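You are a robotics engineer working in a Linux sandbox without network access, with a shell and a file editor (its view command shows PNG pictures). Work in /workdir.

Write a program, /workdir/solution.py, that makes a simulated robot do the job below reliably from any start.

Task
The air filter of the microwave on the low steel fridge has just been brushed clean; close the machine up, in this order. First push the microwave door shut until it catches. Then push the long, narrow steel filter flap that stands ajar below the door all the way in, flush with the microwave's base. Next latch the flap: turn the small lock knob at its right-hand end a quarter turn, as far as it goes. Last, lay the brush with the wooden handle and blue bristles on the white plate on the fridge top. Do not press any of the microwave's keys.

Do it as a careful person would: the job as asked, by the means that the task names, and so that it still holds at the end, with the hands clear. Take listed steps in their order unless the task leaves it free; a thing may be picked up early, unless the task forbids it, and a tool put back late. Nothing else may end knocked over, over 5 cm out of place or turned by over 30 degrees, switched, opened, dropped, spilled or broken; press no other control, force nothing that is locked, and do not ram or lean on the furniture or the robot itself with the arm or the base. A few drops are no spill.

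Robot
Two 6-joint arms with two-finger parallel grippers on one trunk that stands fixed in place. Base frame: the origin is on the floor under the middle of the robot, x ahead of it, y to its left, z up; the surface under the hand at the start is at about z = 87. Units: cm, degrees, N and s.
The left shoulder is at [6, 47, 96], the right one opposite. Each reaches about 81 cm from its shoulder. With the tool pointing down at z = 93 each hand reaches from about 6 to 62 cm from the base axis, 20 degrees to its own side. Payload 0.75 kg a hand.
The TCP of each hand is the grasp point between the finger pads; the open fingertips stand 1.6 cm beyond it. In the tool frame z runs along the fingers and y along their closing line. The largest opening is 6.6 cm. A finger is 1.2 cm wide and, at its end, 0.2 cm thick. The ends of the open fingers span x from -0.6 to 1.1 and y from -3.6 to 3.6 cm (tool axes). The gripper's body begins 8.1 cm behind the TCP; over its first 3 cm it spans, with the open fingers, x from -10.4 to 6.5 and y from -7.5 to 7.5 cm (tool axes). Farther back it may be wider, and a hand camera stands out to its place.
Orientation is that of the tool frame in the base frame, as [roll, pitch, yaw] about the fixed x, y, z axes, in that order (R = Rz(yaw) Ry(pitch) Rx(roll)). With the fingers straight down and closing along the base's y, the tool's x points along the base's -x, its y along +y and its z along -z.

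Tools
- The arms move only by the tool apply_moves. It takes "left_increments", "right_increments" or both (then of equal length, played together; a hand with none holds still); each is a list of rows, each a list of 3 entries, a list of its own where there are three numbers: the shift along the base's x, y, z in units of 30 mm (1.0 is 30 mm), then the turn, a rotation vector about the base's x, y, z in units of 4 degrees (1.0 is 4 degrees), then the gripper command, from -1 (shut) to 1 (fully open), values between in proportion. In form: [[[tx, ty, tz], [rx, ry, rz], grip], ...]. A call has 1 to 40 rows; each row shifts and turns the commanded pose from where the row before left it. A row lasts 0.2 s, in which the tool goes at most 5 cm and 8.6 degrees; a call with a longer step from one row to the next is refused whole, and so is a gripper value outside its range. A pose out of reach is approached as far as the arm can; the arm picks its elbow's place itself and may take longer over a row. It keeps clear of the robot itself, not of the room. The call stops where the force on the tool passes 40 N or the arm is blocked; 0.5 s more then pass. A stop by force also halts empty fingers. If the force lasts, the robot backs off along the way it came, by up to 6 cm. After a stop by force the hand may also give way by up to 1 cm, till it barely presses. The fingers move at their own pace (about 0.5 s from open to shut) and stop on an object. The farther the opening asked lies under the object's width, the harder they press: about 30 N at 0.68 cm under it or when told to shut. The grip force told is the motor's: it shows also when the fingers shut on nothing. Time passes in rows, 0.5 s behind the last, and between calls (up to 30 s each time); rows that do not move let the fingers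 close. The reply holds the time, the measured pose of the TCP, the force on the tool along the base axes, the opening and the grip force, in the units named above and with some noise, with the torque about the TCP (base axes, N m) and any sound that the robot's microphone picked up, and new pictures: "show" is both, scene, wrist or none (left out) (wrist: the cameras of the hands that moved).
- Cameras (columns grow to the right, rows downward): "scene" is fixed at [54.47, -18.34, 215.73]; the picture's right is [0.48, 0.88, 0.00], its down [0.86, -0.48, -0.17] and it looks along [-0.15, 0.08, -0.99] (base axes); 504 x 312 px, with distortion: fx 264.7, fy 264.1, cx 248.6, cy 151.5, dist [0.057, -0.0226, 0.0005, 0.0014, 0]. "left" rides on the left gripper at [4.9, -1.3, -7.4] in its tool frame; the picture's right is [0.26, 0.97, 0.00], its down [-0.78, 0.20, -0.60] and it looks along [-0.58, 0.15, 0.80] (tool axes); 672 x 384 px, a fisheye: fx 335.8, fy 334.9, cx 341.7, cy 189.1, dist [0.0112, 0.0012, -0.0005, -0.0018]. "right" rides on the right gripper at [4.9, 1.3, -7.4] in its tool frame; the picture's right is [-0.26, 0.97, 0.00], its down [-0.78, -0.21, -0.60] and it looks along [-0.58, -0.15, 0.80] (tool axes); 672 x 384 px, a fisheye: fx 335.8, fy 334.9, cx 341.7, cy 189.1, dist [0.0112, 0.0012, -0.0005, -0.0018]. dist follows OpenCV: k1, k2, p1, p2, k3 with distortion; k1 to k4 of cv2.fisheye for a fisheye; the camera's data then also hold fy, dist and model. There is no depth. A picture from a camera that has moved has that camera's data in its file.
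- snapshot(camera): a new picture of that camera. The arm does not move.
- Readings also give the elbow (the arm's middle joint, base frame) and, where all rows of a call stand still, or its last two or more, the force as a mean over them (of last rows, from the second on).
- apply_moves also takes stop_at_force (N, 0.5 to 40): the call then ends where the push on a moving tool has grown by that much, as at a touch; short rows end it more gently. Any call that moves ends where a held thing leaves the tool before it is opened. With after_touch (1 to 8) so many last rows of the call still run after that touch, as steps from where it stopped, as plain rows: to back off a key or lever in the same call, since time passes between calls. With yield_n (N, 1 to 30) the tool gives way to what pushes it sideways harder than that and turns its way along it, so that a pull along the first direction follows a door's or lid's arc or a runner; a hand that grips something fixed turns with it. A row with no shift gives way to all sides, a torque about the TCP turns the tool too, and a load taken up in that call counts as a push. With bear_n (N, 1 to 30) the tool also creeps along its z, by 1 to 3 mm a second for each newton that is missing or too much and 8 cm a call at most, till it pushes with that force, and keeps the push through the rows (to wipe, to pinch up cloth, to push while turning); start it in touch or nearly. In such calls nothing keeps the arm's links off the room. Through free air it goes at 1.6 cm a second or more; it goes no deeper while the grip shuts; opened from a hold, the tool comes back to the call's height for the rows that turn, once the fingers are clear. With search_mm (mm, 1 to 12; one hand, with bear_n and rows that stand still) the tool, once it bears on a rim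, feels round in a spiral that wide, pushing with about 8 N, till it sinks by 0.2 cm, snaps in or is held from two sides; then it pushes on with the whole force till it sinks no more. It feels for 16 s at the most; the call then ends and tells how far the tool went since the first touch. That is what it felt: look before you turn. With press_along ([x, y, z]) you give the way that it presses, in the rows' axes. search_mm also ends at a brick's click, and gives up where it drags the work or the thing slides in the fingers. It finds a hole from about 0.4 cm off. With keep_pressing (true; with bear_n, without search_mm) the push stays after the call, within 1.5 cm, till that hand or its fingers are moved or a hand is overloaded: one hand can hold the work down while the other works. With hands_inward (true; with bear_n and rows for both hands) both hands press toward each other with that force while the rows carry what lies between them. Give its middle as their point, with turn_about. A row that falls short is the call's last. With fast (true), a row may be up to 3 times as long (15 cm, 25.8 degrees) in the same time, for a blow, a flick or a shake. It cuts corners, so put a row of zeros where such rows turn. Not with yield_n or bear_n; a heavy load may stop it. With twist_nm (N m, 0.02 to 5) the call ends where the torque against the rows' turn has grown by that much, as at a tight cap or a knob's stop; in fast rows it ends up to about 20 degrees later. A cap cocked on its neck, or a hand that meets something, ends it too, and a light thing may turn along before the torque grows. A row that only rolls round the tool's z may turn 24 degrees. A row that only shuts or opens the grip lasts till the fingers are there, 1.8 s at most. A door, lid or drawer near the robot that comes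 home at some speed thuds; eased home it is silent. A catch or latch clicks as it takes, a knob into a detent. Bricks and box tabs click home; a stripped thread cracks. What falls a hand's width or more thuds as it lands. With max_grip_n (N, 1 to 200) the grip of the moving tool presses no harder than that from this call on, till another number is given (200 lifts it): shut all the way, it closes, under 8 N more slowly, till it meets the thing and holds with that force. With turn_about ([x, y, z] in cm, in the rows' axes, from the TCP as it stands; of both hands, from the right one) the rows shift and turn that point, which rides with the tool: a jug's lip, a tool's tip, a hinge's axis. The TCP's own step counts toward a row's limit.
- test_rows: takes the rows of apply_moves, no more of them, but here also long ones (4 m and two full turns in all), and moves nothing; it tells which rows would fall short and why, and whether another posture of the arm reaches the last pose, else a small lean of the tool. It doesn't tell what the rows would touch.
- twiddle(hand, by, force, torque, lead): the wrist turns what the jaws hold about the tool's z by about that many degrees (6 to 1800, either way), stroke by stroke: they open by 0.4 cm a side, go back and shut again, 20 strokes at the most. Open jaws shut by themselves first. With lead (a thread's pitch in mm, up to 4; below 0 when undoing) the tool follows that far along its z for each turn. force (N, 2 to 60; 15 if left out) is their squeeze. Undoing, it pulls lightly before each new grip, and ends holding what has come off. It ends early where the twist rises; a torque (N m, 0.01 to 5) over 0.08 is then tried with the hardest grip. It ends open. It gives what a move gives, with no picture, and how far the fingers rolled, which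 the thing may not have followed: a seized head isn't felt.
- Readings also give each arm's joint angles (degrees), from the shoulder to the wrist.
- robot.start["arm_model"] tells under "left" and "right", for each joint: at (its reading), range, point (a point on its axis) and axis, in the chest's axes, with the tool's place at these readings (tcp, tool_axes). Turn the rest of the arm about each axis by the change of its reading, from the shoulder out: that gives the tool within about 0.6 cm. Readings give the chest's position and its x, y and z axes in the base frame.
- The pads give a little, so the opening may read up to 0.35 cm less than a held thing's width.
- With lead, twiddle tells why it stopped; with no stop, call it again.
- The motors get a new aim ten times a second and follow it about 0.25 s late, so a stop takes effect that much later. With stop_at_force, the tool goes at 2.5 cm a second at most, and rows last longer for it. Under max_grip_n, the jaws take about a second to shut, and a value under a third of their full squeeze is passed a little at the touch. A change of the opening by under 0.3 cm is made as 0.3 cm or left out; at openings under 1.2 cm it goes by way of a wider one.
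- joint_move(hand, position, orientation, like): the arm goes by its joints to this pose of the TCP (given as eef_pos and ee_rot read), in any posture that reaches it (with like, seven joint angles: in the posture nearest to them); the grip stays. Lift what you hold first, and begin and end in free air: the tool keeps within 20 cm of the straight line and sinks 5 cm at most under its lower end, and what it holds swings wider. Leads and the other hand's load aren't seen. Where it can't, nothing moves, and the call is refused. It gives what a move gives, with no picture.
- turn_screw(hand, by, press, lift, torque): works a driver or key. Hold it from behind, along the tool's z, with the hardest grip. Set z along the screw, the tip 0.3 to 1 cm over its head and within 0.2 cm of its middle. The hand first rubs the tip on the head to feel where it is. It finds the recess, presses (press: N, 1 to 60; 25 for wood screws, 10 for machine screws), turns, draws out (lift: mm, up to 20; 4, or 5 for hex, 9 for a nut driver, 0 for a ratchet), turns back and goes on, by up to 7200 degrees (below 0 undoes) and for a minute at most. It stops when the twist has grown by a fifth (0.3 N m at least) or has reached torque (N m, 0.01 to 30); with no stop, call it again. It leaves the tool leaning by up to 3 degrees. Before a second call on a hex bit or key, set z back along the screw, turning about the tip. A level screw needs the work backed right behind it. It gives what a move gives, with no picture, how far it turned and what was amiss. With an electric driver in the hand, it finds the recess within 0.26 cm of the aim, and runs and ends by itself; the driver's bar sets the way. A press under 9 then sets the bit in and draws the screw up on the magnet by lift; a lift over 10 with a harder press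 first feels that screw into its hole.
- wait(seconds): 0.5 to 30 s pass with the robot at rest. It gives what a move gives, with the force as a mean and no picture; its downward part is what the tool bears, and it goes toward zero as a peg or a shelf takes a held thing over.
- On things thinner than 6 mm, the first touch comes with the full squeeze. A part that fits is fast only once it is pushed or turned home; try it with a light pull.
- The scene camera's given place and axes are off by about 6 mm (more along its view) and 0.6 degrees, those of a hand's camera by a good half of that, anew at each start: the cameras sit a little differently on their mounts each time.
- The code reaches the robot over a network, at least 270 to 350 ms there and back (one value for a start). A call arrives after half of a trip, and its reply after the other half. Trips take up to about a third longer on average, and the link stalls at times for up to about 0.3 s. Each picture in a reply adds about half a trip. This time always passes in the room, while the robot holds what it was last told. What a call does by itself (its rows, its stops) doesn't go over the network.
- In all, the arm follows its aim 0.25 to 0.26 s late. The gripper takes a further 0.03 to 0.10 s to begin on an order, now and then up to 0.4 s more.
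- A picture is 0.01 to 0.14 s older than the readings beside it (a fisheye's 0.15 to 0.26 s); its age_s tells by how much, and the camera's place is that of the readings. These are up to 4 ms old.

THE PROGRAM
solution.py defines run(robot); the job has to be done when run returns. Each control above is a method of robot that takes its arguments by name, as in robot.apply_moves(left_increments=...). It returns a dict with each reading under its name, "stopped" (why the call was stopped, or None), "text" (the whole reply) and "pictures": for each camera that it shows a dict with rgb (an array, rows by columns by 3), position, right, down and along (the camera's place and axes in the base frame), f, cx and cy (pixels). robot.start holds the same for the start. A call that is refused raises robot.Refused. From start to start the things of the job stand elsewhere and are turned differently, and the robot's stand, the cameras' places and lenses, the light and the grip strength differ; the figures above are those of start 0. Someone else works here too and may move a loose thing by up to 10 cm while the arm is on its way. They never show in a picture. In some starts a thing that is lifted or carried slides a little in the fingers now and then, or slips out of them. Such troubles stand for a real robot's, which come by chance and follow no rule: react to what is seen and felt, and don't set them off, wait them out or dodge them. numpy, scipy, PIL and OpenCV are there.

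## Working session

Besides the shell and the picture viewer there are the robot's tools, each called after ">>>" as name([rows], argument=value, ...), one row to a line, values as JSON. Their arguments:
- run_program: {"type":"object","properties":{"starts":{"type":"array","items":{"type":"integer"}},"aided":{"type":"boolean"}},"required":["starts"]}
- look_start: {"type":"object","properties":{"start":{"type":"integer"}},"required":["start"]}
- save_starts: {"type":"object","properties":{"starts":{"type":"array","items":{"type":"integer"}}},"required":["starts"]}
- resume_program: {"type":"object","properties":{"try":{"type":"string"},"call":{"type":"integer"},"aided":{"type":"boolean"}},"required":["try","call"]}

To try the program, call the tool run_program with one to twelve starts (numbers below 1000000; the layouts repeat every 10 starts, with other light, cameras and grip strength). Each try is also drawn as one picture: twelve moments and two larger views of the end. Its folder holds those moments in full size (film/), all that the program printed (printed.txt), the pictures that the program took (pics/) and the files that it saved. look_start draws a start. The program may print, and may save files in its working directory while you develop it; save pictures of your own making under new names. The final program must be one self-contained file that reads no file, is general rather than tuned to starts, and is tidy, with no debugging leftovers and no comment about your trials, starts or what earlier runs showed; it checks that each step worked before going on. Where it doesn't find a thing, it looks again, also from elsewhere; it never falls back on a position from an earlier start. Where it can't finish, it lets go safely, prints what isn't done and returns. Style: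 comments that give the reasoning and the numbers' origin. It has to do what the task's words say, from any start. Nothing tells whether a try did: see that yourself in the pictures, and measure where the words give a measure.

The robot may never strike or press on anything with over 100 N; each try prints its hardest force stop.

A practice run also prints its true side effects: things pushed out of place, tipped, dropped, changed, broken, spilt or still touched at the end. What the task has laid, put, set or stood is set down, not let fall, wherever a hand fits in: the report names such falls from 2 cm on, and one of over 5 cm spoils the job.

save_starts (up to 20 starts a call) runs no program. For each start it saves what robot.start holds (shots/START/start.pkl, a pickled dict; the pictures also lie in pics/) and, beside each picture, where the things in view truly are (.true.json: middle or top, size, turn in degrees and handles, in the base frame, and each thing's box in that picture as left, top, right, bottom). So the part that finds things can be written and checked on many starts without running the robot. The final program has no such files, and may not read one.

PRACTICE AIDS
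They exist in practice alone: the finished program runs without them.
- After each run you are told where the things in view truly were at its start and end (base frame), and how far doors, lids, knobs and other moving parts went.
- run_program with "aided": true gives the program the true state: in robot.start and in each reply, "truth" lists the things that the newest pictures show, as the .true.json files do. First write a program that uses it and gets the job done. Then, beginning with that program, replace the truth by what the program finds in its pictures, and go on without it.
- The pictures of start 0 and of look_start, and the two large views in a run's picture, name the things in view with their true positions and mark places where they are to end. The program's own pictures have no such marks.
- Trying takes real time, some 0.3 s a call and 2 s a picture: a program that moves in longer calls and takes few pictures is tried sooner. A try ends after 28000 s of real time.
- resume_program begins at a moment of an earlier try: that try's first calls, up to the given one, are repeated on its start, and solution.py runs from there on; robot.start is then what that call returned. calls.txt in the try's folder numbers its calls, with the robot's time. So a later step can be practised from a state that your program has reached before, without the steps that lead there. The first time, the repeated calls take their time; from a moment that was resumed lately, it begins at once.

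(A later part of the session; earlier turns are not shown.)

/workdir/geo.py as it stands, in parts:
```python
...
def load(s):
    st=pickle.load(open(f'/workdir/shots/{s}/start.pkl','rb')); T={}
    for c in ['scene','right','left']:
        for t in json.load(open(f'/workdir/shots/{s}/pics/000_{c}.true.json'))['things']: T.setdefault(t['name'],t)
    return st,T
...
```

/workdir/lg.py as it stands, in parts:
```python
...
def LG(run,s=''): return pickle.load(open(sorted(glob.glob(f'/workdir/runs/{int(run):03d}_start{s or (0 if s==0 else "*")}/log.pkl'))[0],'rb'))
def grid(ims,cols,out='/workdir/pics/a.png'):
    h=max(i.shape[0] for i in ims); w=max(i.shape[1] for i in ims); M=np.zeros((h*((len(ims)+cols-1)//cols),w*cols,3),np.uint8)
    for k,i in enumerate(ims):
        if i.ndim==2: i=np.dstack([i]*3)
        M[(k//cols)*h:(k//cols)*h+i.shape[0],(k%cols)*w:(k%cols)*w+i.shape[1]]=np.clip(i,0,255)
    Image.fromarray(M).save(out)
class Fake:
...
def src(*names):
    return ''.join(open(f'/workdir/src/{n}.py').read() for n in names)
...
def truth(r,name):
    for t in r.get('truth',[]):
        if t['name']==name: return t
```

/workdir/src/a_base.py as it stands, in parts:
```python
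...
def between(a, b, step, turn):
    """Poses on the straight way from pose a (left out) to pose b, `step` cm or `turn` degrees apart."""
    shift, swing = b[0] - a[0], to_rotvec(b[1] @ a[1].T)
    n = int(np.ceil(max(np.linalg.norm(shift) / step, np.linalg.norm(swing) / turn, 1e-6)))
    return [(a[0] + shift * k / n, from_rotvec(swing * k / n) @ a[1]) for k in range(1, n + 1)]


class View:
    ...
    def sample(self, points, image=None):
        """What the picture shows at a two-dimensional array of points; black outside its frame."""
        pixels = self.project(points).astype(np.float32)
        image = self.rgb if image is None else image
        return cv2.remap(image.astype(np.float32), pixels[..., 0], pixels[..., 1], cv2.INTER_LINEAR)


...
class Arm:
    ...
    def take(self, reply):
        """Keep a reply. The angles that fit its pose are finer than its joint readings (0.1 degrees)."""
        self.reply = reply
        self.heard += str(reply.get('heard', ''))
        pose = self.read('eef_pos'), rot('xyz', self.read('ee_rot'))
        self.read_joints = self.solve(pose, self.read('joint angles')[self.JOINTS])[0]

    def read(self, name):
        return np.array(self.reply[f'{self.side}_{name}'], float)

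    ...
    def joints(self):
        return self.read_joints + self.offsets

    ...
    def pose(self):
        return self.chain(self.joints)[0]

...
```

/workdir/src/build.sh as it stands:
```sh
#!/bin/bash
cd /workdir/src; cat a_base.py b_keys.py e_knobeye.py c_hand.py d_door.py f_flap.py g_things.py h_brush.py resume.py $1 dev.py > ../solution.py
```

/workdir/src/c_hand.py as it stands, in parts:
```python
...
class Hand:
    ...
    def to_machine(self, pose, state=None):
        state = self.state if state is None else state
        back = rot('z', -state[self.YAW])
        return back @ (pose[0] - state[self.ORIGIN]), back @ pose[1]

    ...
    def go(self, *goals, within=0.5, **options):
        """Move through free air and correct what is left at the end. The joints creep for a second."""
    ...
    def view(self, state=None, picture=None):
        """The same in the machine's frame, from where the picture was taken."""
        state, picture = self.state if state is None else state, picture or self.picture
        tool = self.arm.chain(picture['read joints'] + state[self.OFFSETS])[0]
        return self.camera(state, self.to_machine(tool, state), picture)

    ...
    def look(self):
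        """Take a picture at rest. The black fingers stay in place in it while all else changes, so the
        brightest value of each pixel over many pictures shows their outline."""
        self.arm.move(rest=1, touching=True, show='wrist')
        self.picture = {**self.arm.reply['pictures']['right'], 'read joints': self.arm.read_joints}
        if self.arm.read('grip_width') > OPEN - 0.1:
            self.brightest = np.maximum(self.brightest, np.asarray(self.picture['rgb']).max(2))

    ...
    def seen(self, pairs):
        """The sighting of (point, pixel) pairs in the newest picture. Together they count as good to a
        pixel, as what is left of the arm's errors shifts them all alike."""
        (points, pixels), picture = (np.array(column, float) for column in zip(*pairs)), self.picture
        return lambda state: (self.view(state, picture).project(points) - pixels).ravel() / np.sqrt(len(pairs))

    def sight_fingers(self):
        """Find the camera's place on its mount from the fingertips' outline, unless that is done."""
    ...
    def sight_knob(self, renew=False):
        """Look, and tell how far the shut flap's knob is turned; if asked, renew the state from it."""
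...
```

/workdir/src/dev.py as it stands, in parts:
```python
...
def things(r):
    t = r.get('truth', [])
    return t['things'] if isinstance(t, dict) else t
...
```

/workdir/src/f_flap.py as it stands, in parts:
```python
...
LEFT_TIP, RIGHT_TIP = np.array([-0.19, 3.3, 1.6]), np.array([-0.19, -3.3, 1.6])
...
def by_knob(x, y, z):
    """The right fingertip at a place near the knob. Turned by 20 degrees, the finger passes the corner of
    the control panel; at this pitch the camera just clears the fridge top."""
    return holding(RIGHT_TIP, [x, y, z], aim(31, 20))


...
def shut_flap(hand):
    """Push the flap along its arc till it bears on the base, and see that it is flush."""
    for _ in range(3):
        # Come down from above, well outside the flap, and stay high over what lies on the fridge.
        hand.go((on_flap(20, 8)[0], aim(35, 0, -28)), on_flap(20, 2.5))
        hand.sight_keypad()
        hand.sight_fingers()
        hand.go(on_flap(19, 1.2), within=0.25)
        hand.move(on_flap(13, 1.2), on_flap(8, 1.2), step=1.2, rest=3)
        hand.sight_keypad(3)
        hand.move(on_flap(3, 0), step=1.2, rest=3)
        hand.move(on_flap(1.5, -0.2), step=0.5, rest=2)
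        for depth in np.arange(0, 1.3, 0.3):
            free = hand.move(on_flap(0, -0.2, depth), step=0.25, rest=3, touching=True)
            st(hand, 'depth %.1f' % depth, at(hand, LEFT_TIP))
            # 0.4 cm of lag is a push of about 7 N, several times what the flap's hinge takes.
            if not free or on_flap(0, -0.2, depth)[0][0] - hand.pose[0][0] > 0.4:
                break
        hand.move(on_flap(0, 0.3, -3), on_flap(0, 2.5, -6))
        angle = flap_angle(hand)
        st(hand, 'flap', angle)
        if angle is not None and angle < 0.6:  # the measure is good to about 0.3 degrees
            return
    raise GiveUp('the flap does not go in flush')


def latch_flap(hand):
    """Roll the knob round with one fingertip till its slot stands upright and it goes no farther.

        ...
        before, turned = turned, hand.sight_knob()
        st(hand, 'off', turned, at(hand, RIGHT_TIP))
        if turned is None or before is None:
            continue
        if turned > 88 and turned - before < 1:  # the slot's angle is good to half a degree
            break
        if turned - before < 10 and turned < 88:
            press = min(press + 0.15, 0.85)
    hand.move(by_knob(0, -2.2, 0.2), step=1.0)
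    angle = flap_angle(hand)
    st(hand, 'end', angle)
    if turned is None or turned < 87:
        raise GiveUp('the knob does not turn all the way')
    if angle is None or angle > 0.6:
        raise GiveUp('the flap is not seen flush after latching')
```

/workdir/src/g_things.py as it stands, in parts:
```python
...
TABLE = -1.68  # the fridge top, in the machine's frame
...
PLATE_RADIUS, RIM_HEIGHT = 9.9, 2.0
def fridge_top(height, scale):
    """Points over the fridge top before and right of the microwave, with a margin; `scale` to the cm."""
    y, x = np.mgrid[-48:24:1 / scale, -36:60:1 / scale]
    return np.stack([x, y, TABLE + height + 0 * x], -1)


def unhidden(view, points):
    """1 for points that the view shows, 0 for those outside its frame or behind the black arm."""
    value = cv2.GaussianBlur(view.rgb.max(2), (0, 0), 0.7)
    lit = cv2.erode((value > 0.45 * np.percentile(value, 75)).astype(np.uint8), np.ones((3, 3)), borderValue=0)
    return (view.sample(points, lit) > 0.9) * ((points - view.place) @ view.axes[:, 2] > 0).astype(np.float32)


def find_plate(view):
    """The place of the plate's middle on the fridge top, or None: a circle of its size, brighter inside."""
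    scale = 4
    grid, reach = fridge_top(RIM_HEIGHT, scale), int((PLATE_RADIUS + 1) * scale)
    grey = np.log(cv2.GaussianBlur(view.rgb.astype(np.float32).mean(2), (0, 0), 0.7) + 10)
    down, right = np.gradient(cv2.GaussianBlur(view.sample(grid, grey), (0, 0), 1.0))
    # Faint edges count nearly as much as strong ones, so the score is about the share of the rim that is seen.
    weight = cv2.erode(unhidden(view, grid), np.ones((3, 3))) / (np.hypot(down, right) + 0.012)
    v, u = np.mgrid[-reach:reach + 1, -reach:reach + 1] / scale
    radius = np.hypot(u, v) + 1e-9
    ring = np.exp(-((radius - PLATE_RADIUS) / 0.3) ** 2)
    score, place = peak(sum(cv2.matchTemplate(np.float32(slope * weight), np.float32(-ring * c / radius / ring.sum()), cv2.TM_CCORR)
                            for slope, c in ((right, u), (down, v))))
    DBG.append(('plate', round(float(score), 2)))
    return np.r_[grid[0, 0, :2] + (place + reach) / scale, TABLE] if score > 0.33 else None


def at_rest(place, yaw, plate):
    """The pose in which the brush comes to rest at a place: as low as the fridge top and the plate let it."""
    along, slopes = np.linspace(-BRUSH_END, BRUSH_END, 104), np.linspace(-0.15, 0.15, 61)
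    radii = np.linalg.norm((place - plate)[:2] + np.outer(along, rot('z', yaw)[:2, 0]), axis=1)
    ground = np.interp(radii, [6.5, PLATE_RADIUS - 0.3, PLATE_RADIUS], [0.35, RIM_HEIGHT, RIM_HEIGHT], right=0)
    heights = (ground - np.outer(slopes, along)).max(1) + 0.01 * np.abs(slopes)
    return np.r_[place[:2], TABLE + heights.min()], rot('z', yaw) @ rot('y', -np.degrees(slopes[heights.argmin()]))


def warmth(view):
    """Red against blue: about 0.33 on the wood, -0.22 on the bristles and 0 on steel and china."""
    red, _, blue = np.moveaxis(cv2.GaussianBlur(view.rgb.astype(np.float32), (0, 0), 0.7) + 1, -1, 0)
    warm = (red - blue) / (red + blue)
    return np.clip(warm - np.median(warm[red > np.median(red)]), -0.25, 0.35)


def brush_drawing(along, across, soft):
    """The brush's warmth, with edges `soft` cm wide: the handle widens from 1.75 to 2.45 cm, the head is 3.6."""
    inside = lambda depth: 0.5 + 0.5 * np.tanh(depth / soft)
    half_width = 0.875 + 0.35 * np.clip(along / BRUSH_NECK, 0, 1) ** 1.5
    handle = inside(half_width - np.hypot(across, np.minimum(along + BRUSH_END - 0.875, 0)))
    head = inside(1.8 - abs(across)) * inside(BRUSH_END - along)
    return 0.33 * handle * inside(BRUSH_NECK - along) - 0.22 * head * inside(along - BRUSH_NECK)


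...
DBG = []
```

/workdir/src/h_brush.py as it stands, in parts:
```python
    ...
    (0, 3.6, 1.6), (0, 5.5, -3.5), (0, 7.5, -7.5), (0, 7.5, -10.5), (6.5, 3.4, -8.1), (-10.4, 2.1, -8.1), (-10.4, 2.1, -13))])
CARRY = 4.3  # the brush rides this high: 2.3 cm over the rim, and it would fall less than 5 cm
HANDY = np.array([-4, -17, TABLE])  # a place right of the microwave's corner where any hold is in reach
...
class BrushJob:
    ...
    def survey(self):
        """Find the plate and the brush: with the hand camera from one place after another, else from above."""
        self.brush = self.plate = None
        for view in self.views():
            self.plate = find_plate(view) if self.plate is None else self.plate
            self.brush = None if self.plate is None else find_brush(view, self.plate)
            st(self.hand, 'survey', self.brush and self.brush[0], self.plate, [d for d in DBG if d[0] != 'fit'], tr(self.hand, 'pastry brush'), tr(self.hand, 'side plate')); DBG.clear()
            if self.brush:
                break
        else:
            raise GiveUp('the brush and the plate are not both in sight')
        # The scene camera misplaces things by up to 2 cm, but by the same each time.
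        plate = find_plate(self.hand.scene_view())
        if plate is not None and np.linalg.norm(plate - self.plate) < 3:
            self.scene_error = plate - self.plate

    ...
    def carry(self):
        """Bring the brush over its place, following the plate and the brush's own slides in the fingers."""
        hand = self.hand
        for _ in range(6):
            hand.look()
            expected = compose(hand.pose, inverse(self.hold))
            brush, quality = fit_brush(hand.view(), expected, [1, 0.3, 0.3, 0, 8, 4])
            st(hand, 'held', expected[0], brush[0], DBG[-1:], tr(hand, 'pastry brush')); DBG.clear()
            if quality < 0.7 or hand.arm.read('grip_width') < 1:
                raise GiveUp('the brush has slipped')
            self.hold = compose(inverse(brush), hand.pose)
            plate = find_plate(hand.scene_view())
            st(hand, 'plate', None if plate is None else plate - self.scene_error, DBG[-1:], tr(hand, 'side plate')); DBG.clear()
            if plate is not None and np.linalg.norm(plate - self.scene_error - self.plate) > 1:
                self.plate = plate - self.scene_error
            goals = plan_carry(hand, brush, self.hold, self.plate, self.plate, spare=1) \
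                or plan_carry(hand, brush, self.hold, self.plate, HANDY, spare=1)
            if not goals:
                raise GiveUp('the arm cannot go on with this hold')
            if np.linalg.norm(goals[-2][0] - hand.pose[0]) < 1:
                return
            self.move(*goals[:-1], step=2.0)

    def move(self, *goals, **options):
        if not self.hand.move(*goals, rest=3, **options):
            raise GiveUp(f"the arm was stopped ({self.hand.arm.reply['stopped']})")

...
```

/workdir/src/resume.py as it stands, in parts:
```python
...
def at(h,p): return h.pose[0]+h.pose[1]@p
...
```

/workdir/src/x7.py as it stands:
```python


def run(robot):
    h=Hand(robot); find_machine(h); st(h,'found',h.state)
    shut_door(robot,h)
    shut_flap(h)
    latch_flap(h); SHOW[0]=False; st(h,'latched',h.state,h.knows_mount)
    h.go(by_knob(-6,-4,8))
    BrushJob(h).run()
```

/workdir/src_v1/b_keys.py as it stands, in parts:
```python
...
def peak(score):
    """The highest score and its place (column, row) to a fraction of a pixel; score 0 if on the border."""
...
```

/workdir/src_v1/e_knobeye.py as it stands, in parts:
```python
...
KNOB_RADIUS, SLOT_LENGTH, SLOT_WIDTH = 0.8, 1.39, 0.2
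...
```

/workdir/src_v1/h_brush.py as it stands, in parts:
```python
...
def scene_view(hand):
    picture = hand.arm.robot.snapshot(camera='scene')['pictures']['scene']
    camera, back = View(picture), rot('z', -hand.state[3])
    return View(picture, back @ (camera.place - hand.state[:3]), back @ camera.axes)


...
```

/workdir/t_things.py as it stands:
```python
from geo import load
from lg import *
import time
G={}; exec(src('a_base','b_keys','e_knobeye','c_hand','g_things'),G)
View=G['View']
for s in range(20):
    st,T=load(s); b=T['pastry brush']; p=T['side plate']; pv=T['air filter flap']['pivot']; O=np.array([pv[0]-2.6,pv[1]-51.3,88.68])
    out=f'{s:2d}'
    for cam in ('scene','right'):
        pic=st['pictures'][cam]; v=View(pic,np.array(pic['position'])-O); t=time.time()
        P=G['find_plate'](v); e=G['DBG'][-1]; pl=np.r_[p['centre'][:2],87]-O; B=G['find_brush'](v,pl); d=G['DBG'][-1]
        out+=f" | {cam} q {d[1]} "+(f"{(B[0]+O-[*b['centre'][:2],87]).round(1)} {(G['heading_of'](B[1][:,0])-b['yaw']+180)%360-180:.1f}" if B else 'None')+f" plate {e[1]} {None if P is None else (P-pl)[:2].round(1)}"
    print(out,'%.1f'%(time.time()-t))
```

```bash
cd /workdir; for s in 0 2; do cat runs/013_start$s/printed.txt; sed 's/np.float64//g; s/array//g' runs/013_start$s/notes.txt | cut -c1-260; done
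```

```text
4 found [ 43.37 -11.54  88.69   0.24   1.59  -0.27   0.27  -3.3   -0.65   1.82   0.02  -0.02  -0.04   0.02  -0.03   0.02] F [-2 -6  3] 6.6   15.0 90.0
20 depth 0.0 [ 2.58  2.4  -0.35] F [ -7 -10   4] 6.6   0.2 90.0
21 depth 0.3 [ 2.71  2.47 -0.36] F [-10  -7   4] 6.6   -0.0 90.0
22 depth 0.6 [ 2.7   2.61 -0.57] F [-14 -10   4] 6.6   -0.0 90.0
25 flap -0.14999999999999836 F [ 4 13 -7] 6.6   0.0 90.0
32 at [ 2.08 -1.47  0.34] 31.0 F [ 7  7 -8] 6.6   0.0 90.0
33 stroke 0.40 [ 2.36 -0.88 -0.13] F [ -7 -17   6] 6.6   0.0 71.5
35 off 22.09147280321579 [ 2.11 -1.25 -0.35] F [ 7 12 -8] 6.6   0.0 68.1
39 at [ 2.11 -1.33  0.63] 32.0 F [ -5 -11   2] 6.6   0.0 68.1
40 stroke 0.40 [ 2.1  -0.67 -0.68] F [ -8 -12   4] 6.6   0.0 18.7
42 off 71.54735623251611 [ 2.   -1.32 -0.68] F [ 7 12 -6] 6.6   0.0 18.7
44 at [ 2.04 -1.34  0.33] 31.0 F [ 8 12 -8] 6.6   0.0 18.7
45 stroke 0.40 [ 2.09 -0.72 -0.56] F [ -8 -14   4] 6.6   -0.0 -0.0
47 off 89.97744854082912 [ 2.06 -1.39 -0.51] F [ 6 12 -7] 6.6   0.0 -0.0
48 at [ 2.11 -1.37  0.34] 31.0 F [-3  0 -8] 6.6   0.0 -0.0
49 stroke 0.40 [ 2.21 -0.84 -0.08] F [-13 -19  10] 6.6   -0.0 -0.0
51 off 90.11094381176201 [ 1.97 -1.4  -0.65] F [ 6 12 -8] 6.6   0.0 -0.0
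54 end -0.04999999999999827 F [ 8 10 -8] 6.6   0.0 -0.0
54 latched [ 43.55 -10.91  88.83   0.48   1.66   0.03  -0.16  -3.5   -0.64   1.62  -0.06   0.23   0.2   -0.2   -0.2    0.13] True F [ 8 10 -8] 6.6  
57 survey [  0.62 -13.83  -1.68] [ 23.31 -22.65  -1.68] [('plate', 0.88), ('brush', 0.98)] (([  0.7, -13.8,  -1.1]), 60.0, 0) (([ 23.2, -22.7,  -0.7]), 167.0, 0) F [ -7  -9 -11] 6.6  
58 hold (60, 0, 0) F [ -7  -9 -11] 6.6  
60 near (([  1.01, -13.84,  -1.68]), 59) ('brush', 0.99) (([  0.7, -13.8,  -1.1]), 60.0, 0) F [3 2 6] 5.0  
62 near (([  1.08, -13.76,  -1.68]), 59) ('brush', 0.98) (([  0.7, -13.8,  -1.1]), 60.0, 0) F [-11  -4   2] 5.0  
64 near (([  1.05, -13.75,  -1.68]), 59) ('brush', 0.98) (([  0.7, -13.8,  -1.1]), 60.0, 0) F [-11  -6   2] 5.0  
65 h 0.6 [0.07 0.02 0.  ] F [-11  -6   2] 5.0  
66 h 0.3 [ 0.07  0.01 -0.11] F [ 3 -1  5] 5.0  
67 h 0.0 [0.03 0.01 0.04] F [ 2 -2 10] 5.0  
68 h -0.3 [ 0.05 -0.01  0.33] F [ 3  0 12] 5.02  
70 shut 30.1 F [14  5  0] 1.89  
72 held [  1.14 -13.81   2.48] [  1.13 -13.75   2.47] [('fit', ([ 0. ,  0. , -0. ,  0. , -0.5,  0.3]), 0.98)] (([  0.8, -13.7,   3. ]), 59.0, 0) F [  1   0 -10] 1.89  
73 plate [ 23.31 -22.64  -1.68] [('plate', 0.65)] (([ 23.2, -22.7,  -0.7]), 167.0, 0) F [  1   0 -10] 1.89  
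75 held [ 22.24 -22.82   2.05] [ 22.8  -22.59   2.04] [('fit', ([ 0.6,  0.1, -0. , -0. ,  2.7,  1. ]), 0.83)] (([ 22.3, -22.8,   2.5]), 12.0, 2) F [-20  -3  -1] 1.8  
76 plate None [('plate', 0.3)] (([ 23.2, -22.7,  -0.7]), 167.0, 0) F [-20  -3  -1] 1.8  
77 h 0.9 [ 0.13 -0.05 -0.49] F [23  5 -1] 1.8  
78 h 0.6 [ 0.12 -0.03 -0.28] F [22  6 -1] 1.8  
79 h 0.3 [ 0.08 -0.05 -0.1 ] F [22  5  0] 1.8  
80 h 0.0 [ 0.05 -0.04  0.04] F [20  4  0] 1.8  
81 h -0.3 [ 0.11 -0.01  0.26] F [8 0 8] 1.8  
82 h -0.6 [ 0.13 -0.02  0.55] F [0 1 7] 1.8  
84 down (([ 22.4, -22.8,   0.8]), 12.0, 0) F [-19  -3   0] 1.8  
89 survey [ 21.96 -22.58   0.24] [ 23.3  -22.66  -1.68] [('plate', 0.75), ('brush', 0.96)] (([ 22.4, -22.8,   0.8]), 13.0, 0) (([ 23.3, -22.7,  -0.7]), 167.0, 0) F [ 0 -2 -8] 6.6  
4 found [ 48.31 -10.92  89.13   0.52   1.48  -0.29   0.39  -3.2   -0.88  -0.12   0.06  -0.01  -0.06   0.05  -0.02   0.  ] F [ -6 -11  -2] 6.59   15.0 90.0
20 depth 0.0 [ 2.61  2.23 -0.35] F [-10 -12   4] 6.59   0.1 90.0
21 depth 0.3 [ 2.66  2.28 -0.47] F [-15 -13   5] 6.59   -0.0 90.0
22 depth 0.6 [ 2.68  2.6  -0.68] F [-17 -15   4] 6.59   -0.0 90.0
25 flap 1.7763568394002505e-15 F [ 7 13 -5] 6.59   0.0 90.0
34 at [ 2.15 -1.33  0.29] 26.0 F [ 8 11 -5] 6.59   0.0 90.0
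35 stroke 0.40 [ 1.89 -0.57 -0.65] F [ -8 -12   6] 6.59   -0.0 90.0
37 off 0.47399184551740636 [ 2.12 -1.49 -0.66] F [ 8 12 -7] 6.59   0.0 90.0
39 at [ 2.15 -1.28  0.32] 26.0 F [-2 -2 -8] 6.59   0.0 90.0
40 stroke 0.55 [ 2.07 -0.84 -0.27] F [ -9 -14   6] 6.59   -0.0 63.3
42 off 28.11299422040402 [ 2.06 -1.31 -0.55] F [ 8 13 -7] 6.59   0.0 62.2
43 at [ 2.13 -1.25  0.27] 26.0 F [-3 -1 -9] 6.59   0.0 62.2
44 stroke 0.55 [ 1.88 -0.62  0.38] F [-17 -18  12] 6.59   -0.0 61.2
46 off 38.31885581595646 [ 1.92 -1.53 -0.68] F [4 5 4] 6.59   0.0 52.0
50 at [ 2.08 -1.37  0.25] 26.0 F [-9 -9  3] 6.59   0.0 52.0
51 stroke 0.55 [ 2.24 -0.82 -0.33] F [-10 -14   5] 6.59   -0.0 10.2
53 off 82.33077866457496 [ 2.1  -1.45 -0.61] F [ 9 12 -7] 6.59   0.0 7.8
56 at [ 2.1  -1.27  0.37] 26.0 F [ 8 13 -6] 6.59   0.0 7.8
57 stroke 0.55 [ 1.93 -0.67  0.34] F [-19 -19  13] 6.59   -0.0 -0.0
59 off 90.06863850227735 [ 2.02 -1.3  -0.67] F [ 8 13  0] 6.59   0.0 -0.0
63 at [ 2.09 -1.31  0.26] 26.0 F [-3 -1 -5] 6.59   0.0 -0.0
64 stroke 0.55 [ 1.9  -0.7   0.22] F [-6  0  5] 6.59  stopped in row 11 (right hand): the force on the tool passed its limit at 40 N (the readings are from after the stop); the commanded pose is now the measured one -0.0 -0.0
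66 off 89.93356425724471 [ 2.09 -1.4  -0.65] F [ 8 12 -7] 6.59   0.0 -0.0
69 end -0.24999999999999845 F [10  9 -6] 6.59   0.0 -0.0
69 latched [ 48.44 -10.87  88.88   0.73   1.49  -0.22   0.29  -3.23  -0.75   0.08   0.2    0.05   0.14   0.08   0.01  -0.07] True F [10  9 -6] 6.59  
72 survey [-0.96 -9.68 -1.68] [ 24.45 -19.4   -1.68] [('plate', 0.85), ('brush', 0.99)] (([-1.2, -9.9, -1.1]), -162.0, 0) (([ 24.5, -19.5,  -0.7]), -26.0, 0) F [-10  -9 -13] 6.59  
73 hold (50, 180, 0) F [-10  -9 -13] 6.59  
75 near (([-0.81, -9.75, -1.68]), -161) ('brush', 0.98) (([-1.2, -9.9, -1.1]), -162.0, 0) F [ 1 -1  5] 4.99  
77 near (([-0.77, -9.73, -1.68]), -161) ('brush', 0.98) (([-1.2, -9.9, -1.1]), -162.0, 0) F [-11  -7   2] 4.99  
80 near (([-0.74, -9.69, -1.68]), -161) ('brush', 0.97) (([-1.2, -9.9, -1.1]), -162.0, 0) F [-11  -6   2] 4.99  
81 h 0.6 [ 0.04 -0.12 -0.11] F [-12  -6   4] 4.99  
82 h 0.3 [ 0.04  0.02 -0.12] F [3 4 4] 4.99  
83 h 0.0 [-0.02 -0.01  0.01] F [-1  0  4] 4.99  
84 h -0.3 [0.07 0.05 0.32] F [-3  0 11] 5.02  
86 shut 33.1 F [7 3 0] 1.79  
88 held [-0.72 -9.9   2.33] [-0.55 -9.78  2.15] [('fit', ([-0.2, -0.1, -0.2, -0. , -0.2,  0.1]), 0.98)] (([ -1.2, -10. ,   2.8]), -162.0, 1) F [ -1   0 -10] 1.79  
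89 plate [ 24.39 -19.4   -1.68] [('plate', 0.58)] (([ 24.5, -19.5,  -0.7]), -26.0, 0) F [ -1   0 -10] 1.79  
91 held [ 23.72 -19.48   1.9 ] [ 23.73 -19.5    1.87] [('fit', ([-0. ,  0. , -0. ,  0. , -0.1, -0.1]), 0.82)] (([ 23.1, -19.6,   2.5]), -167.0, 0) F [-26  -5  -3] 1.79  
92 plate None [('plate', 0.31)] (([ 24.5, -19.5,  -0.7]), -26.0, 0) F [-26  -5  -3] 1.79  
93 h 0.9 [0.01 0.09 0.06] F [7 0 6] 1.79  
94 h 0.6 [ 0.01 -0.02  0.03] F [6 2 6] 1.79  
95 h 0.3 [-0.13  0.02 -0.16] F [9 1 6] 1.79  
96 h 0.0 [ 0.01  0.01 -0.06] F [-26  -8  -1] 1.79  
97 h -0.3 [-0.01  0.02 -0.08] F [14  4  7] 1.79  
98 h -0.6 [-0.01  0.01  0.21] F [-17  -2   0] 1.79  
99 h -0.9 [0.11 0.05 0.48] F [14  3 10] 1.79  
101 down (([ 23.2, -19.6,   0.6]), -167.0, 1) F [-25  -5   2] 1.79  
106 survey [ 23.   -19.15   0.15] [ 24.51 -19.29  -1.68] [('plate', 0.77), ('brush', 0.95)] (([ 23.2, -19.6,   0.6]), -167.0, 1) (([ 24.6, -19.5,  -0.7]), -26.0, 0) F [ 2  0 -8] 6.59  
```

View /workdir/runs/013_start2/film.png

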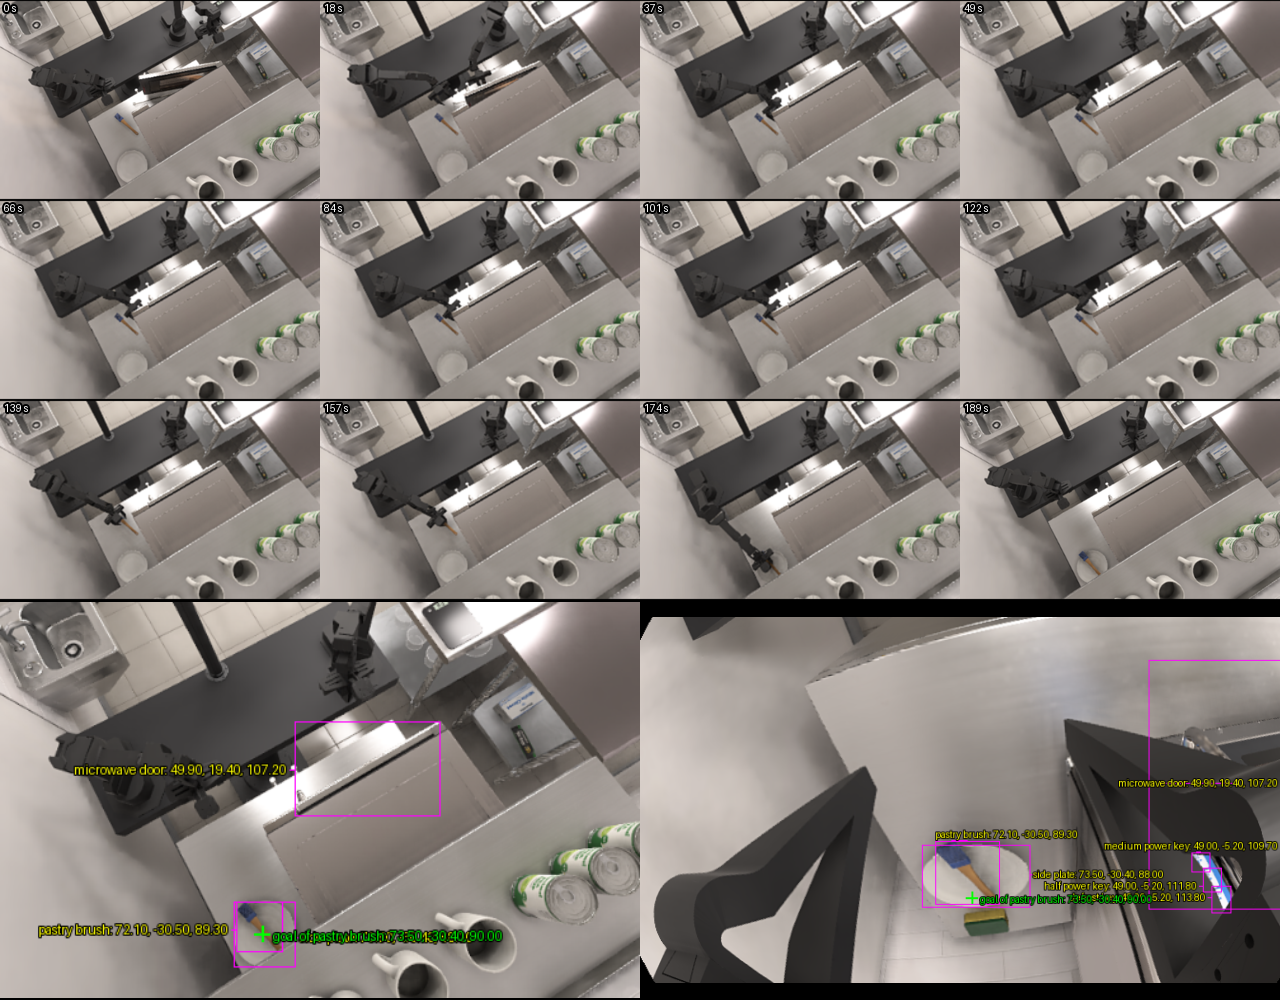

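```bash
cd /workdir; cat > t_h.py <<'E'
from lg import *
def loadG():
    G={}; exec(src('a_base','b_keys','e_knobeye','c_hand','d_door','f_flap','g_things','h_brush'),G); return G
def hand(G,lg,i):
    h=G['Hand'](Fake(lg)); d=[e[3]['dev'] for e in lg[:i+2] if 'dev' in e[3]][-1]; h.state=d['state']; h.arm.offsets=h.state[4:10]
    j=max(k for k in range(i+1) if 'right_eef_pos' in lg[k][3]); h.arm.take(lg[j][3])
    p=lg[i][3].get('pictures',{})
    if 'right' in p: h.picture={**p['right'],'read joints':h.arm.read_joints}
    return h
def sview(G,h,r):
    pic=r['pictures']['scene']; c=G['View'](pic); return G['View'](pic,*h.to_machine((c.place,c.axes)))
E
python3 - <<'E'
from t_h import *
G=loadG(); ims=[]
for s,i in ((0,75),(2,91)):
    lg=LG(13,s); h=hand(G,lg,i); v=h.view(); ims.append(v.rgb); w=G['warmth'](v); ims.append((w+.3)*390)
    sv=sview(G,h,lg[i+1][3]); ims.append(cv2.resize(sv.sample(G['fridge_top'](2,4))[::-1],None,fx=1.33,fy=1.33))
grid(ims,3)
E
```

```text
(no output)
```

View /workdir/pics/a.png

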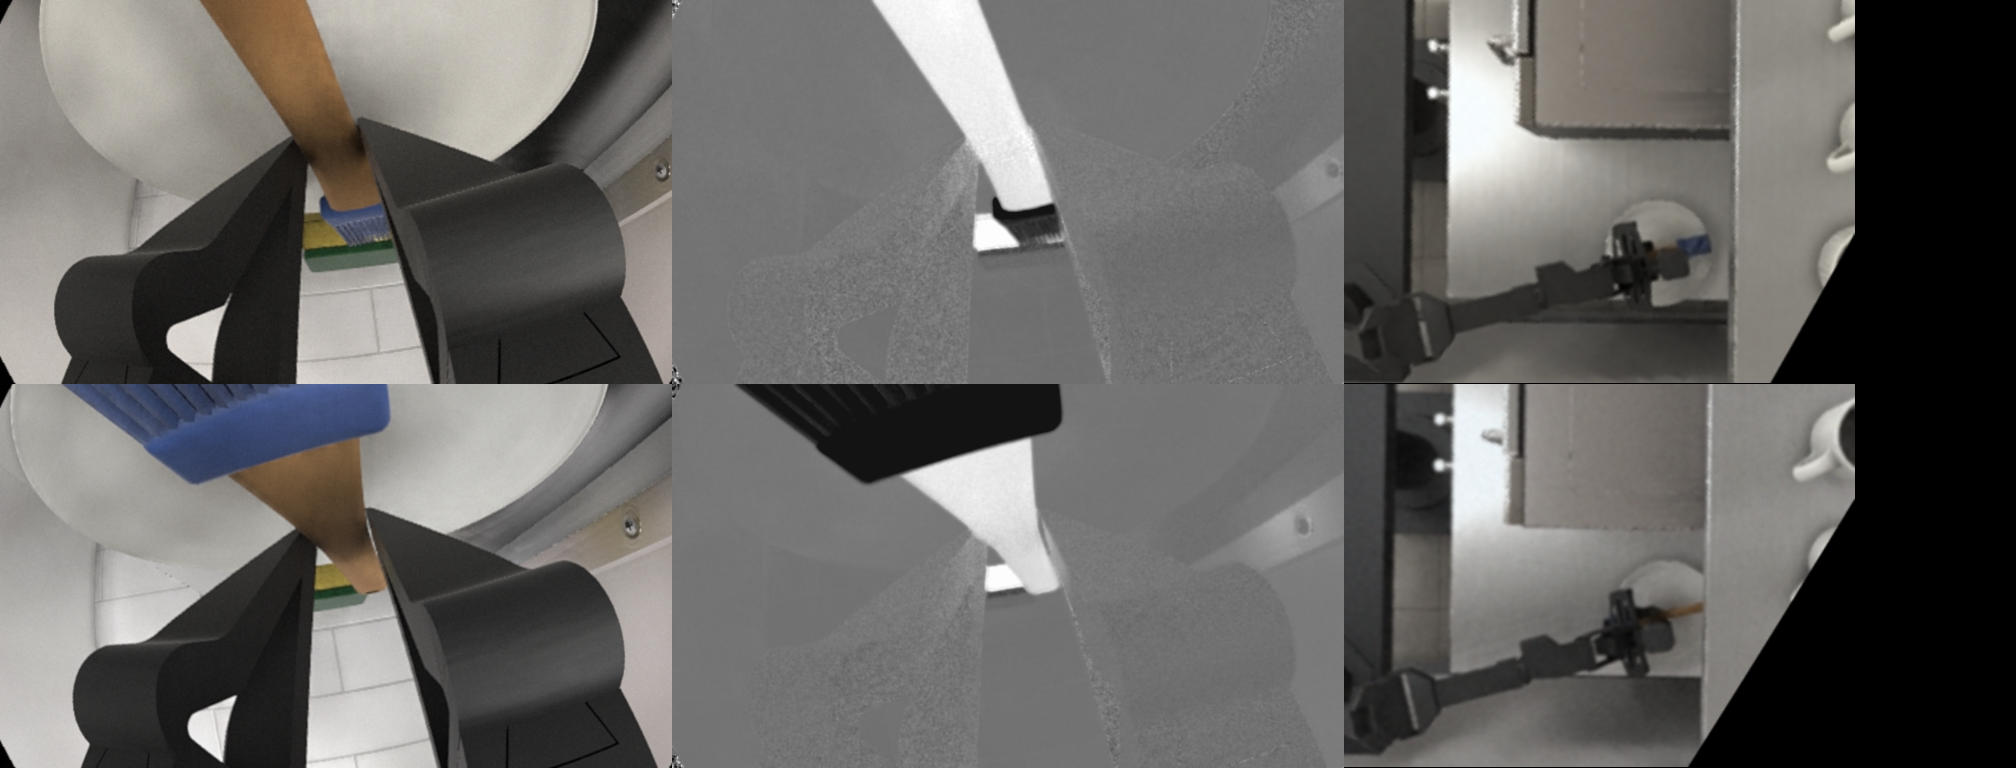

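```bash
cd /workdir; python3 - <<'E'
s=open('src/g_things.py').read()
a=s.index("def warmth"); b=s.index("def brush_drawing")
s=s[:a]+'''def warmth(view):
    """How far red is above both green and blue, or below both: about 0.33 on the wood, -0.22 on the bristles,
    0 on steel and china, and little on yellow or green things."""
    red, green, blue = np.moveaxis(cv2.GaussianBlur(view.rgb.astype(np.float32), (0, 0), 0.7) + 1, -1, 0)
    excess = [2 * (red - green) / (red + green), (red - blue) / (red + blue)]
    excess = [e - np.median(e[red > np.median(red)]) for e in excess]  # less the colour cast
    return np.clip(np.median(excess + [0 * red], 0), -0.25, 0.35)


'''+s[b:]
s=s.replace("    score, place = peak(sum(cv2.matchTemplate(np.float32(slope","    score, place = peak(KEEP(sum(cv2.matchTemplate(np.float32(slope").replace("for slope, c in ((right, u), (down, v))))","for slope, c in ((right, u), (down, v)))))")
s+="def KEEP(m):\n    KEPT[:] = [m]; return m\nKEPT = []\n"
open('src/g_things.py','w').write(s)
E
python3 t_things.py | awk '{printf "%s %s/%s ", $1,$5,0; for(i=6;i<=NF;i++) if($i=="q") printf "%s; ", $(i+1)}'; echo; python3 - <<'E'
from t_h import *
from geo import load
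G=loadG()
def second(v,pl):
    P=G['find_plate'](v); m=G['KEPT'][0]; g=G['fridge_top'](2,4)[43:-43,43:-43]; d=np.linalg.norm(g[...,:2]-pl[:2],axis=-1)
    return '%.2f/%.2f/%.2f'%(m[d<2.5].max(),m[(d>3.5)&(d<13)].max(),m[d>13].max()), (g[np.unravel_index(np.where(d<2.5,m,0).argmax(),m.shape)]-pl)[:2].round(1)
out=[]
for s in range(20):
    st,T=load(s); pv=T['air filter flap']['pivot']; O=np.array([pv[0]-2.6,pv[1]-51.3,88.68]); pic=st['pictures']['scene']
    out.append(second(G['View'](pic,np.array(pic['position'])-O),np.array(T['side plate']['centre'])-O)[0])
print(*out)
for s in (0,2):
    lg=LG(13,s); O=np.array(truth(lg[0][3],'air filter flap')['pivot'])-[2.6,51.3,-1.68]; pl=np.array(truth(lg[0][3],'side plate')['centre'])-O
    for i,e in enumerate(lg):
        if ('survey' in e[0] or 'carry' in e[0] or 'take' in e[0] or 'let_go' in e[0] or 'views' in e[0] or i>len(lg)-40) and e[3].get('pictures'):
            h=hand(G,lg,i)
            if 'scene' in e[3]['pictures']: print(s,i,'scene',*second(sview(G,h,e[3]),pl))
            else:
                b=truth(e[3],'pastry brush')
                if not b: continue
                c=np.array(b['centre'])-O-[0,0,.55]; G['DBG'].clear()
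                G['fit_brush'](h.view(),(c,G['rot']('z',b['yaw'])),[1, 0.3, 0.3, 0, 8, 4]); d=list(G['DBG'])
                print(s,i,'hand',*second(h.view(),pl),d)
E
```

```text
0 0.93/0 0.98; 1 0.95/0 0.98; 2 0.94/0 0.98; 3 0.95/0 0.98; 4 0.93/0 0.95; 5 0.97/0 0.95; 6 0.95/0 0.98; 7 0.95/0 0.97; 8 0.94/0 0.98; 9 0.94/0 0.99; 10 0.95/0 0.98; 11 0.97/0 0.98; 12 0.94/0 0.98; 13 0.95/0 0.97; 14 0.94/0 0.95; 15 0.97/0 0.95; 16 0.96/0 0.97; 17 0.97/0 0.97; 18 0.96/0 0.98; 19 0.92/0 0.98; 
0.62/0.17/0.37 0.77/0.18/0.30 0.57/0.16/0.31 0.64/0.16/0.34 0.64/0.16/0.25 0.76/0.30/0.33 0.71/0.17/0.28 0.61/0.16/0.34 0.68/0.17/0.33 0.63/0.10/0.35 0.72/0.13/0.39 0.61/0.23/0.30 0.62/0.16/0.29 0.75/0.15/0.32 0.55/0.16/0.27 0.72/0.23/0.40 0.81/0.25/0.29 0.83/0.20/0.40 0.81/0.23/0.30 0.58/0.11/0.36
0 54 hand 0.59/0.28/0.26 [ 0.5 -0.5] [('fit', array([ 0. ,  0. , -0.1,  0. , -0.7, -0.2]), 0.79)]
0 57 hand 0.88/0.24/0.25 [ 0. -0.] [('fit', array([-0.1,  0.1, -0. , -0. ,  0. , -0.5]), 0.97)]
0 58 scene 0.63/0.20/0.30 [-0.2 -0.8]
0 60 hand 0.28/0.14/0.22 [0.5 0.2] [('fit', array([ 0.1, -0.3, -0. , -0. ,  0.2, -0.7]), 0.97)]
0 62 hand 0.17/0.15/0.20 [ 0.3 -0.3] [('fit', array([ 0.1, -0.3, -0. ,  0. , -0.1, -0.7]), 0.97)]
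0 64 hand 0.07/0.09/0.22 [ 0.5 -0.3] [('fit', array([ 0. , -0.3, -0. , -0. , -0.2, -0.8]), 0.96)]
0 72 hand 0.30/0.15/0.21 [ 0. -1.] [('fit', array([ 0.1, -0.2,  0. ,  0. ,  0.1, -0.1]), 0.96)]
0 73 scene 0.65/0.20/0.29 [-0.2 -0.8]
0 75 hand 0.22/0.14/0.14 [ 0.5 -0.3] [('fit', array([ 0.3,  0. , -0. ,  0. ,  1.3,  0.9]), 0.92)]
0 76 scene 0.30/0.14/0.28 [-0.5 -0.8]
0 84 hand 0.15/0.11/0.12 [ 1.  -0.3] [('fit', array([ 0.7,  0. , -0. , -0. ,  2. , -0. ]), 0.93)]
0 89 hand 0.75/0.33/0.27 [ 0. -0.] [('fit', array([-0.2,  0.2, -0.1, -0. , -0.2, -0.2]), 0.96)]
0 90 scene 0.46/0.25/0.30 [-0.2 -0.8]
2 69 hand 0.51/0.23/0.27 [ 1.2 -0.5] [('fit', array([-0.7, -0.2, -0.1,  0. , -0.3,  0.6]), 0.77)]
2 72 hand 0.85/0.24/0.31 [-0.  0.] [('fit', array([-0.2, -0.1, -0. , -0. , -0.8,  0.3]), 0.99)]
2 73 scene 0.57/0.17/0.33 [-0.   0.2]
2 75 hand 0.30/0.27/0.27 [-0.   0.2] [('fit', array([-0.3, -0. , -0.1, -0. , -0.9,  0.4]), 0.98)]
2 77 hand 0.25/0.24/0.24 [0.5 0.2] [('fit', array([-0.5,  0. , -0.2,  0. , -0.6,  0.3]), 0.98)]
2 80 hand 0.26/0.23/0.19 [0.7 0.2] [('fit', array([-0.6, -0. , -0.2, -0. , -0.4,  0.5]), 0.98)]
2 88 hand 0.24/0.21/0.22 [0.2 0. ] [('fit', array([-0.7, -0. , -0.1,  0. , -0.6,  0.5]), 0.98)]
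2 89 scene 0.58/0.15/0.31 [-0.   0.2]
2 91 hand 0.19/0.22/0.23 [0.5 0. ] [('fit', array([-0.5,  0. , -0. , -0. , -0.4,  0. ]), 0.95)]
2 92 scene 0.17/0.17/0.31 [-0.   0.5]
2 101 hand 0.23/0.17/0.15 [1.  0.5] [('fit', array([-0.7, -0. , -0.1, -0. , -1.8,  0.2]), 0.94)]
2 106 hand 0.77/0.24/0.25 [-0.   0.2] [('fit', array([-0. , -0.4, -0.1, -0. , -2.1, -0.5]), 0.97)]
2 107 scene 0.43/0.20/0.32 [-0.   0.2]
```

```bash
cd /workdir; python3 - <<'E'
s=open('src/g_things.py').read()
a=s.index("def find_plate"); b=s.index("def at_rest")
s=s[:a]+'''def find_plate(view, near=None):
    """The place of the plate's middle on the fridge top, or None: a circle of its size, brighter inside.
    With `near`, it is sought within 13 cm of there."""
    scale = 4
    grid, reach = fridge_top(RIM_HEIGHT, scale), int((PLATE_RADIUS + 1) * scale)
    grey = np.log(cv2.GaussianBlur(view.rgb.astype(np.float32).mean(2), (0, 0), 0.7) + 10)
    down, right = np.gradient(cv2.GaussianBlur(view.sample(grid, grey), (0, 0), 1.0))
    # Faint edges count nearly as much as strong ones, so the score is about the share of the rim that is seen.
    weight = cv2.erode(unhidden(view, grid), np.ones((3, 3))) / (np.hypot(down, right) + 0.012)
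    v, u = np.mgrid[-reach:reach + 1, -reach:reach + 1] / scale
    radius = np.hypot(u, v) + 1e-9
    ring = np.exp(-((radius - PLATE_RADIUS) / 0.3) ** 2)
    scores = sum(cv2.matchTemplate(np.float32(slope * weight), np.float32(-ring * c / radius / ring.sum()), cv2.TM_CCORR)
                 for slope, c in ((right, u), (down, v)))
    if near is not None:
        scores *= np.linalg.norm((grid - near)[reach:-reach, reach:-reach, :2], axis=2) < 13
    score, place = peak(scores)
    DBG.append(('plate', round(float(score), 2)))
    # The microwave's edges score up to 0.4, those round the plate up to 0.3, the plate in full view over 0.55.
    return np.r_[grid[0, 0, :2] + (place + reach) / scale, TABLE] if score > (0.45 if near is None else 0.35) else None


'''+s[b:]
s=s[:s.index("def KEEP")]
open('src/g_things.py','w').write(s)

s=open('src/h_brush.py').read()
s=s.replace("CARRY = 4.3  # the brush rides this high: 2.3 cm over the rim","CARRY = 4.6  # the brush rides this high: 2.6 cm over the rim")
s=s.replace("        plate = find_plate(self.hand.scene_view())\n","        plate = find_plate(self.hand.scene_view(), self.plate)\n").replace("plate = find_plate(hand.scene_view())","plate = find_plate(hand.scene_view(), self.plate)")
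s=s.replace("        for _ in range(6):\n            hand.look()","        for _ in range(10):\n            hand.look()")
s=s.replace('''            if np.linalg.norm(goals[-2][0] - hand.pose[0]) < 1:
                return
            self.move(*goals[:-1], step=2.0)
''','''            path = [pose for a, b in zip([hand.pose] + goals, goals[:-1]) for pose in between(a, b, 2, 7)]
            if len(path) <= 2 and np.linalg.norm((path[-1][0] - hand.pose[0])[:2]) < 0.8:
                return
            # Go 20 cm at most between looks, and look 8 cm short of the end, before the arm hides the plate.
            self.move(*(path[:-4][:10] if len(path) > 7 else path))
''')
open('src/h_brush.py','w').write(s)

s=open('src/f_flap.py').read()
a=s.index("    hand.sight_fingers()\n    hand.go(by_knob(0.3"); b=s.index("    hand.move(by_knob(0, -2.2, 0.2)")
s=s[:a]+'''    hand.sight_fingers()
    for x, y in ((0.3, -1.9), (2.1, -1.35)):
        hand.go(by_knob(x, y, 0.3), within=0.2)
        turned = hand.sight_knob(renew=True)
    press = 0.5
    for _ in range(14):
        hand.go(by_knob(2.1, -1.35, 0.1), within=0.15)
        st(hand, 'at', at(hand, RIGHT_TIP), hand.arm.joints[4].round())
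        # Pressed sideways, the arm gives about its waist, which would shift the tip onto the flap's face.
        x, y = 2.15 - 0.5 * press, press - KNOB_RADIUS
        hand.move(by_knob(x, y, 0.1), by_knob(x, y, -0.2), by_knob(x, y + 0.2, -0.6), step=0.25, rest=3, touching=True)
        st(hand, 'stroke %.2f' % press, at(hand, RIGHT_TIP))
        hand.move(by_knob(2.1, -1.4, -0.55), step=0.4, rest=1, touching=True)
        before, turned = turned, hand.sight_knob()
        st(hand, 'off', turned, at(hand, RIGHT_TIP))
        if turned is None or before is None:
            continue
        if turned > 88 and turned - before < 1:  # the slot's angle is good to half a degree
            break
        if turned - before < 10 and turned < 88:
            press = min(press + 0.15, 0.85)
'''+s[b:]
open('src/f_flap.py','w').write(s)
E
src/build.sh x7.py
cat > notes.py <<'E'
import sys,glob,re
run=int(sys.argv[1]); pat=sys.argv[2]; starts=sys.argv[3:]
for d in sorted(glob.glob(f'/workdir/runs/{run:03d}_start*'),key=lambda d:int(d.split('start')[1])):
    if starts and d.split('start')[1] not in starts: continue
    print('==',d[-12:],open(d+'/printed.txt').read()[-700:].strip())
    for l in open(d+'/notes.txt'):
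        if re.search(pat,l) or 'stopped' in l or 'thud' in l:
            l=re.sub(r'np.float64|array|[(),]','',l.strip()); l=re.sub(r'(\.\d\d)\d+',r'\1',l); l=re.sub(r'\[ +','[',re.sub(' +',' ',l)); print(re.sub(r'stopped in row.*measured one','STOP',l)[:230])
E
```

```text
(no output)
```

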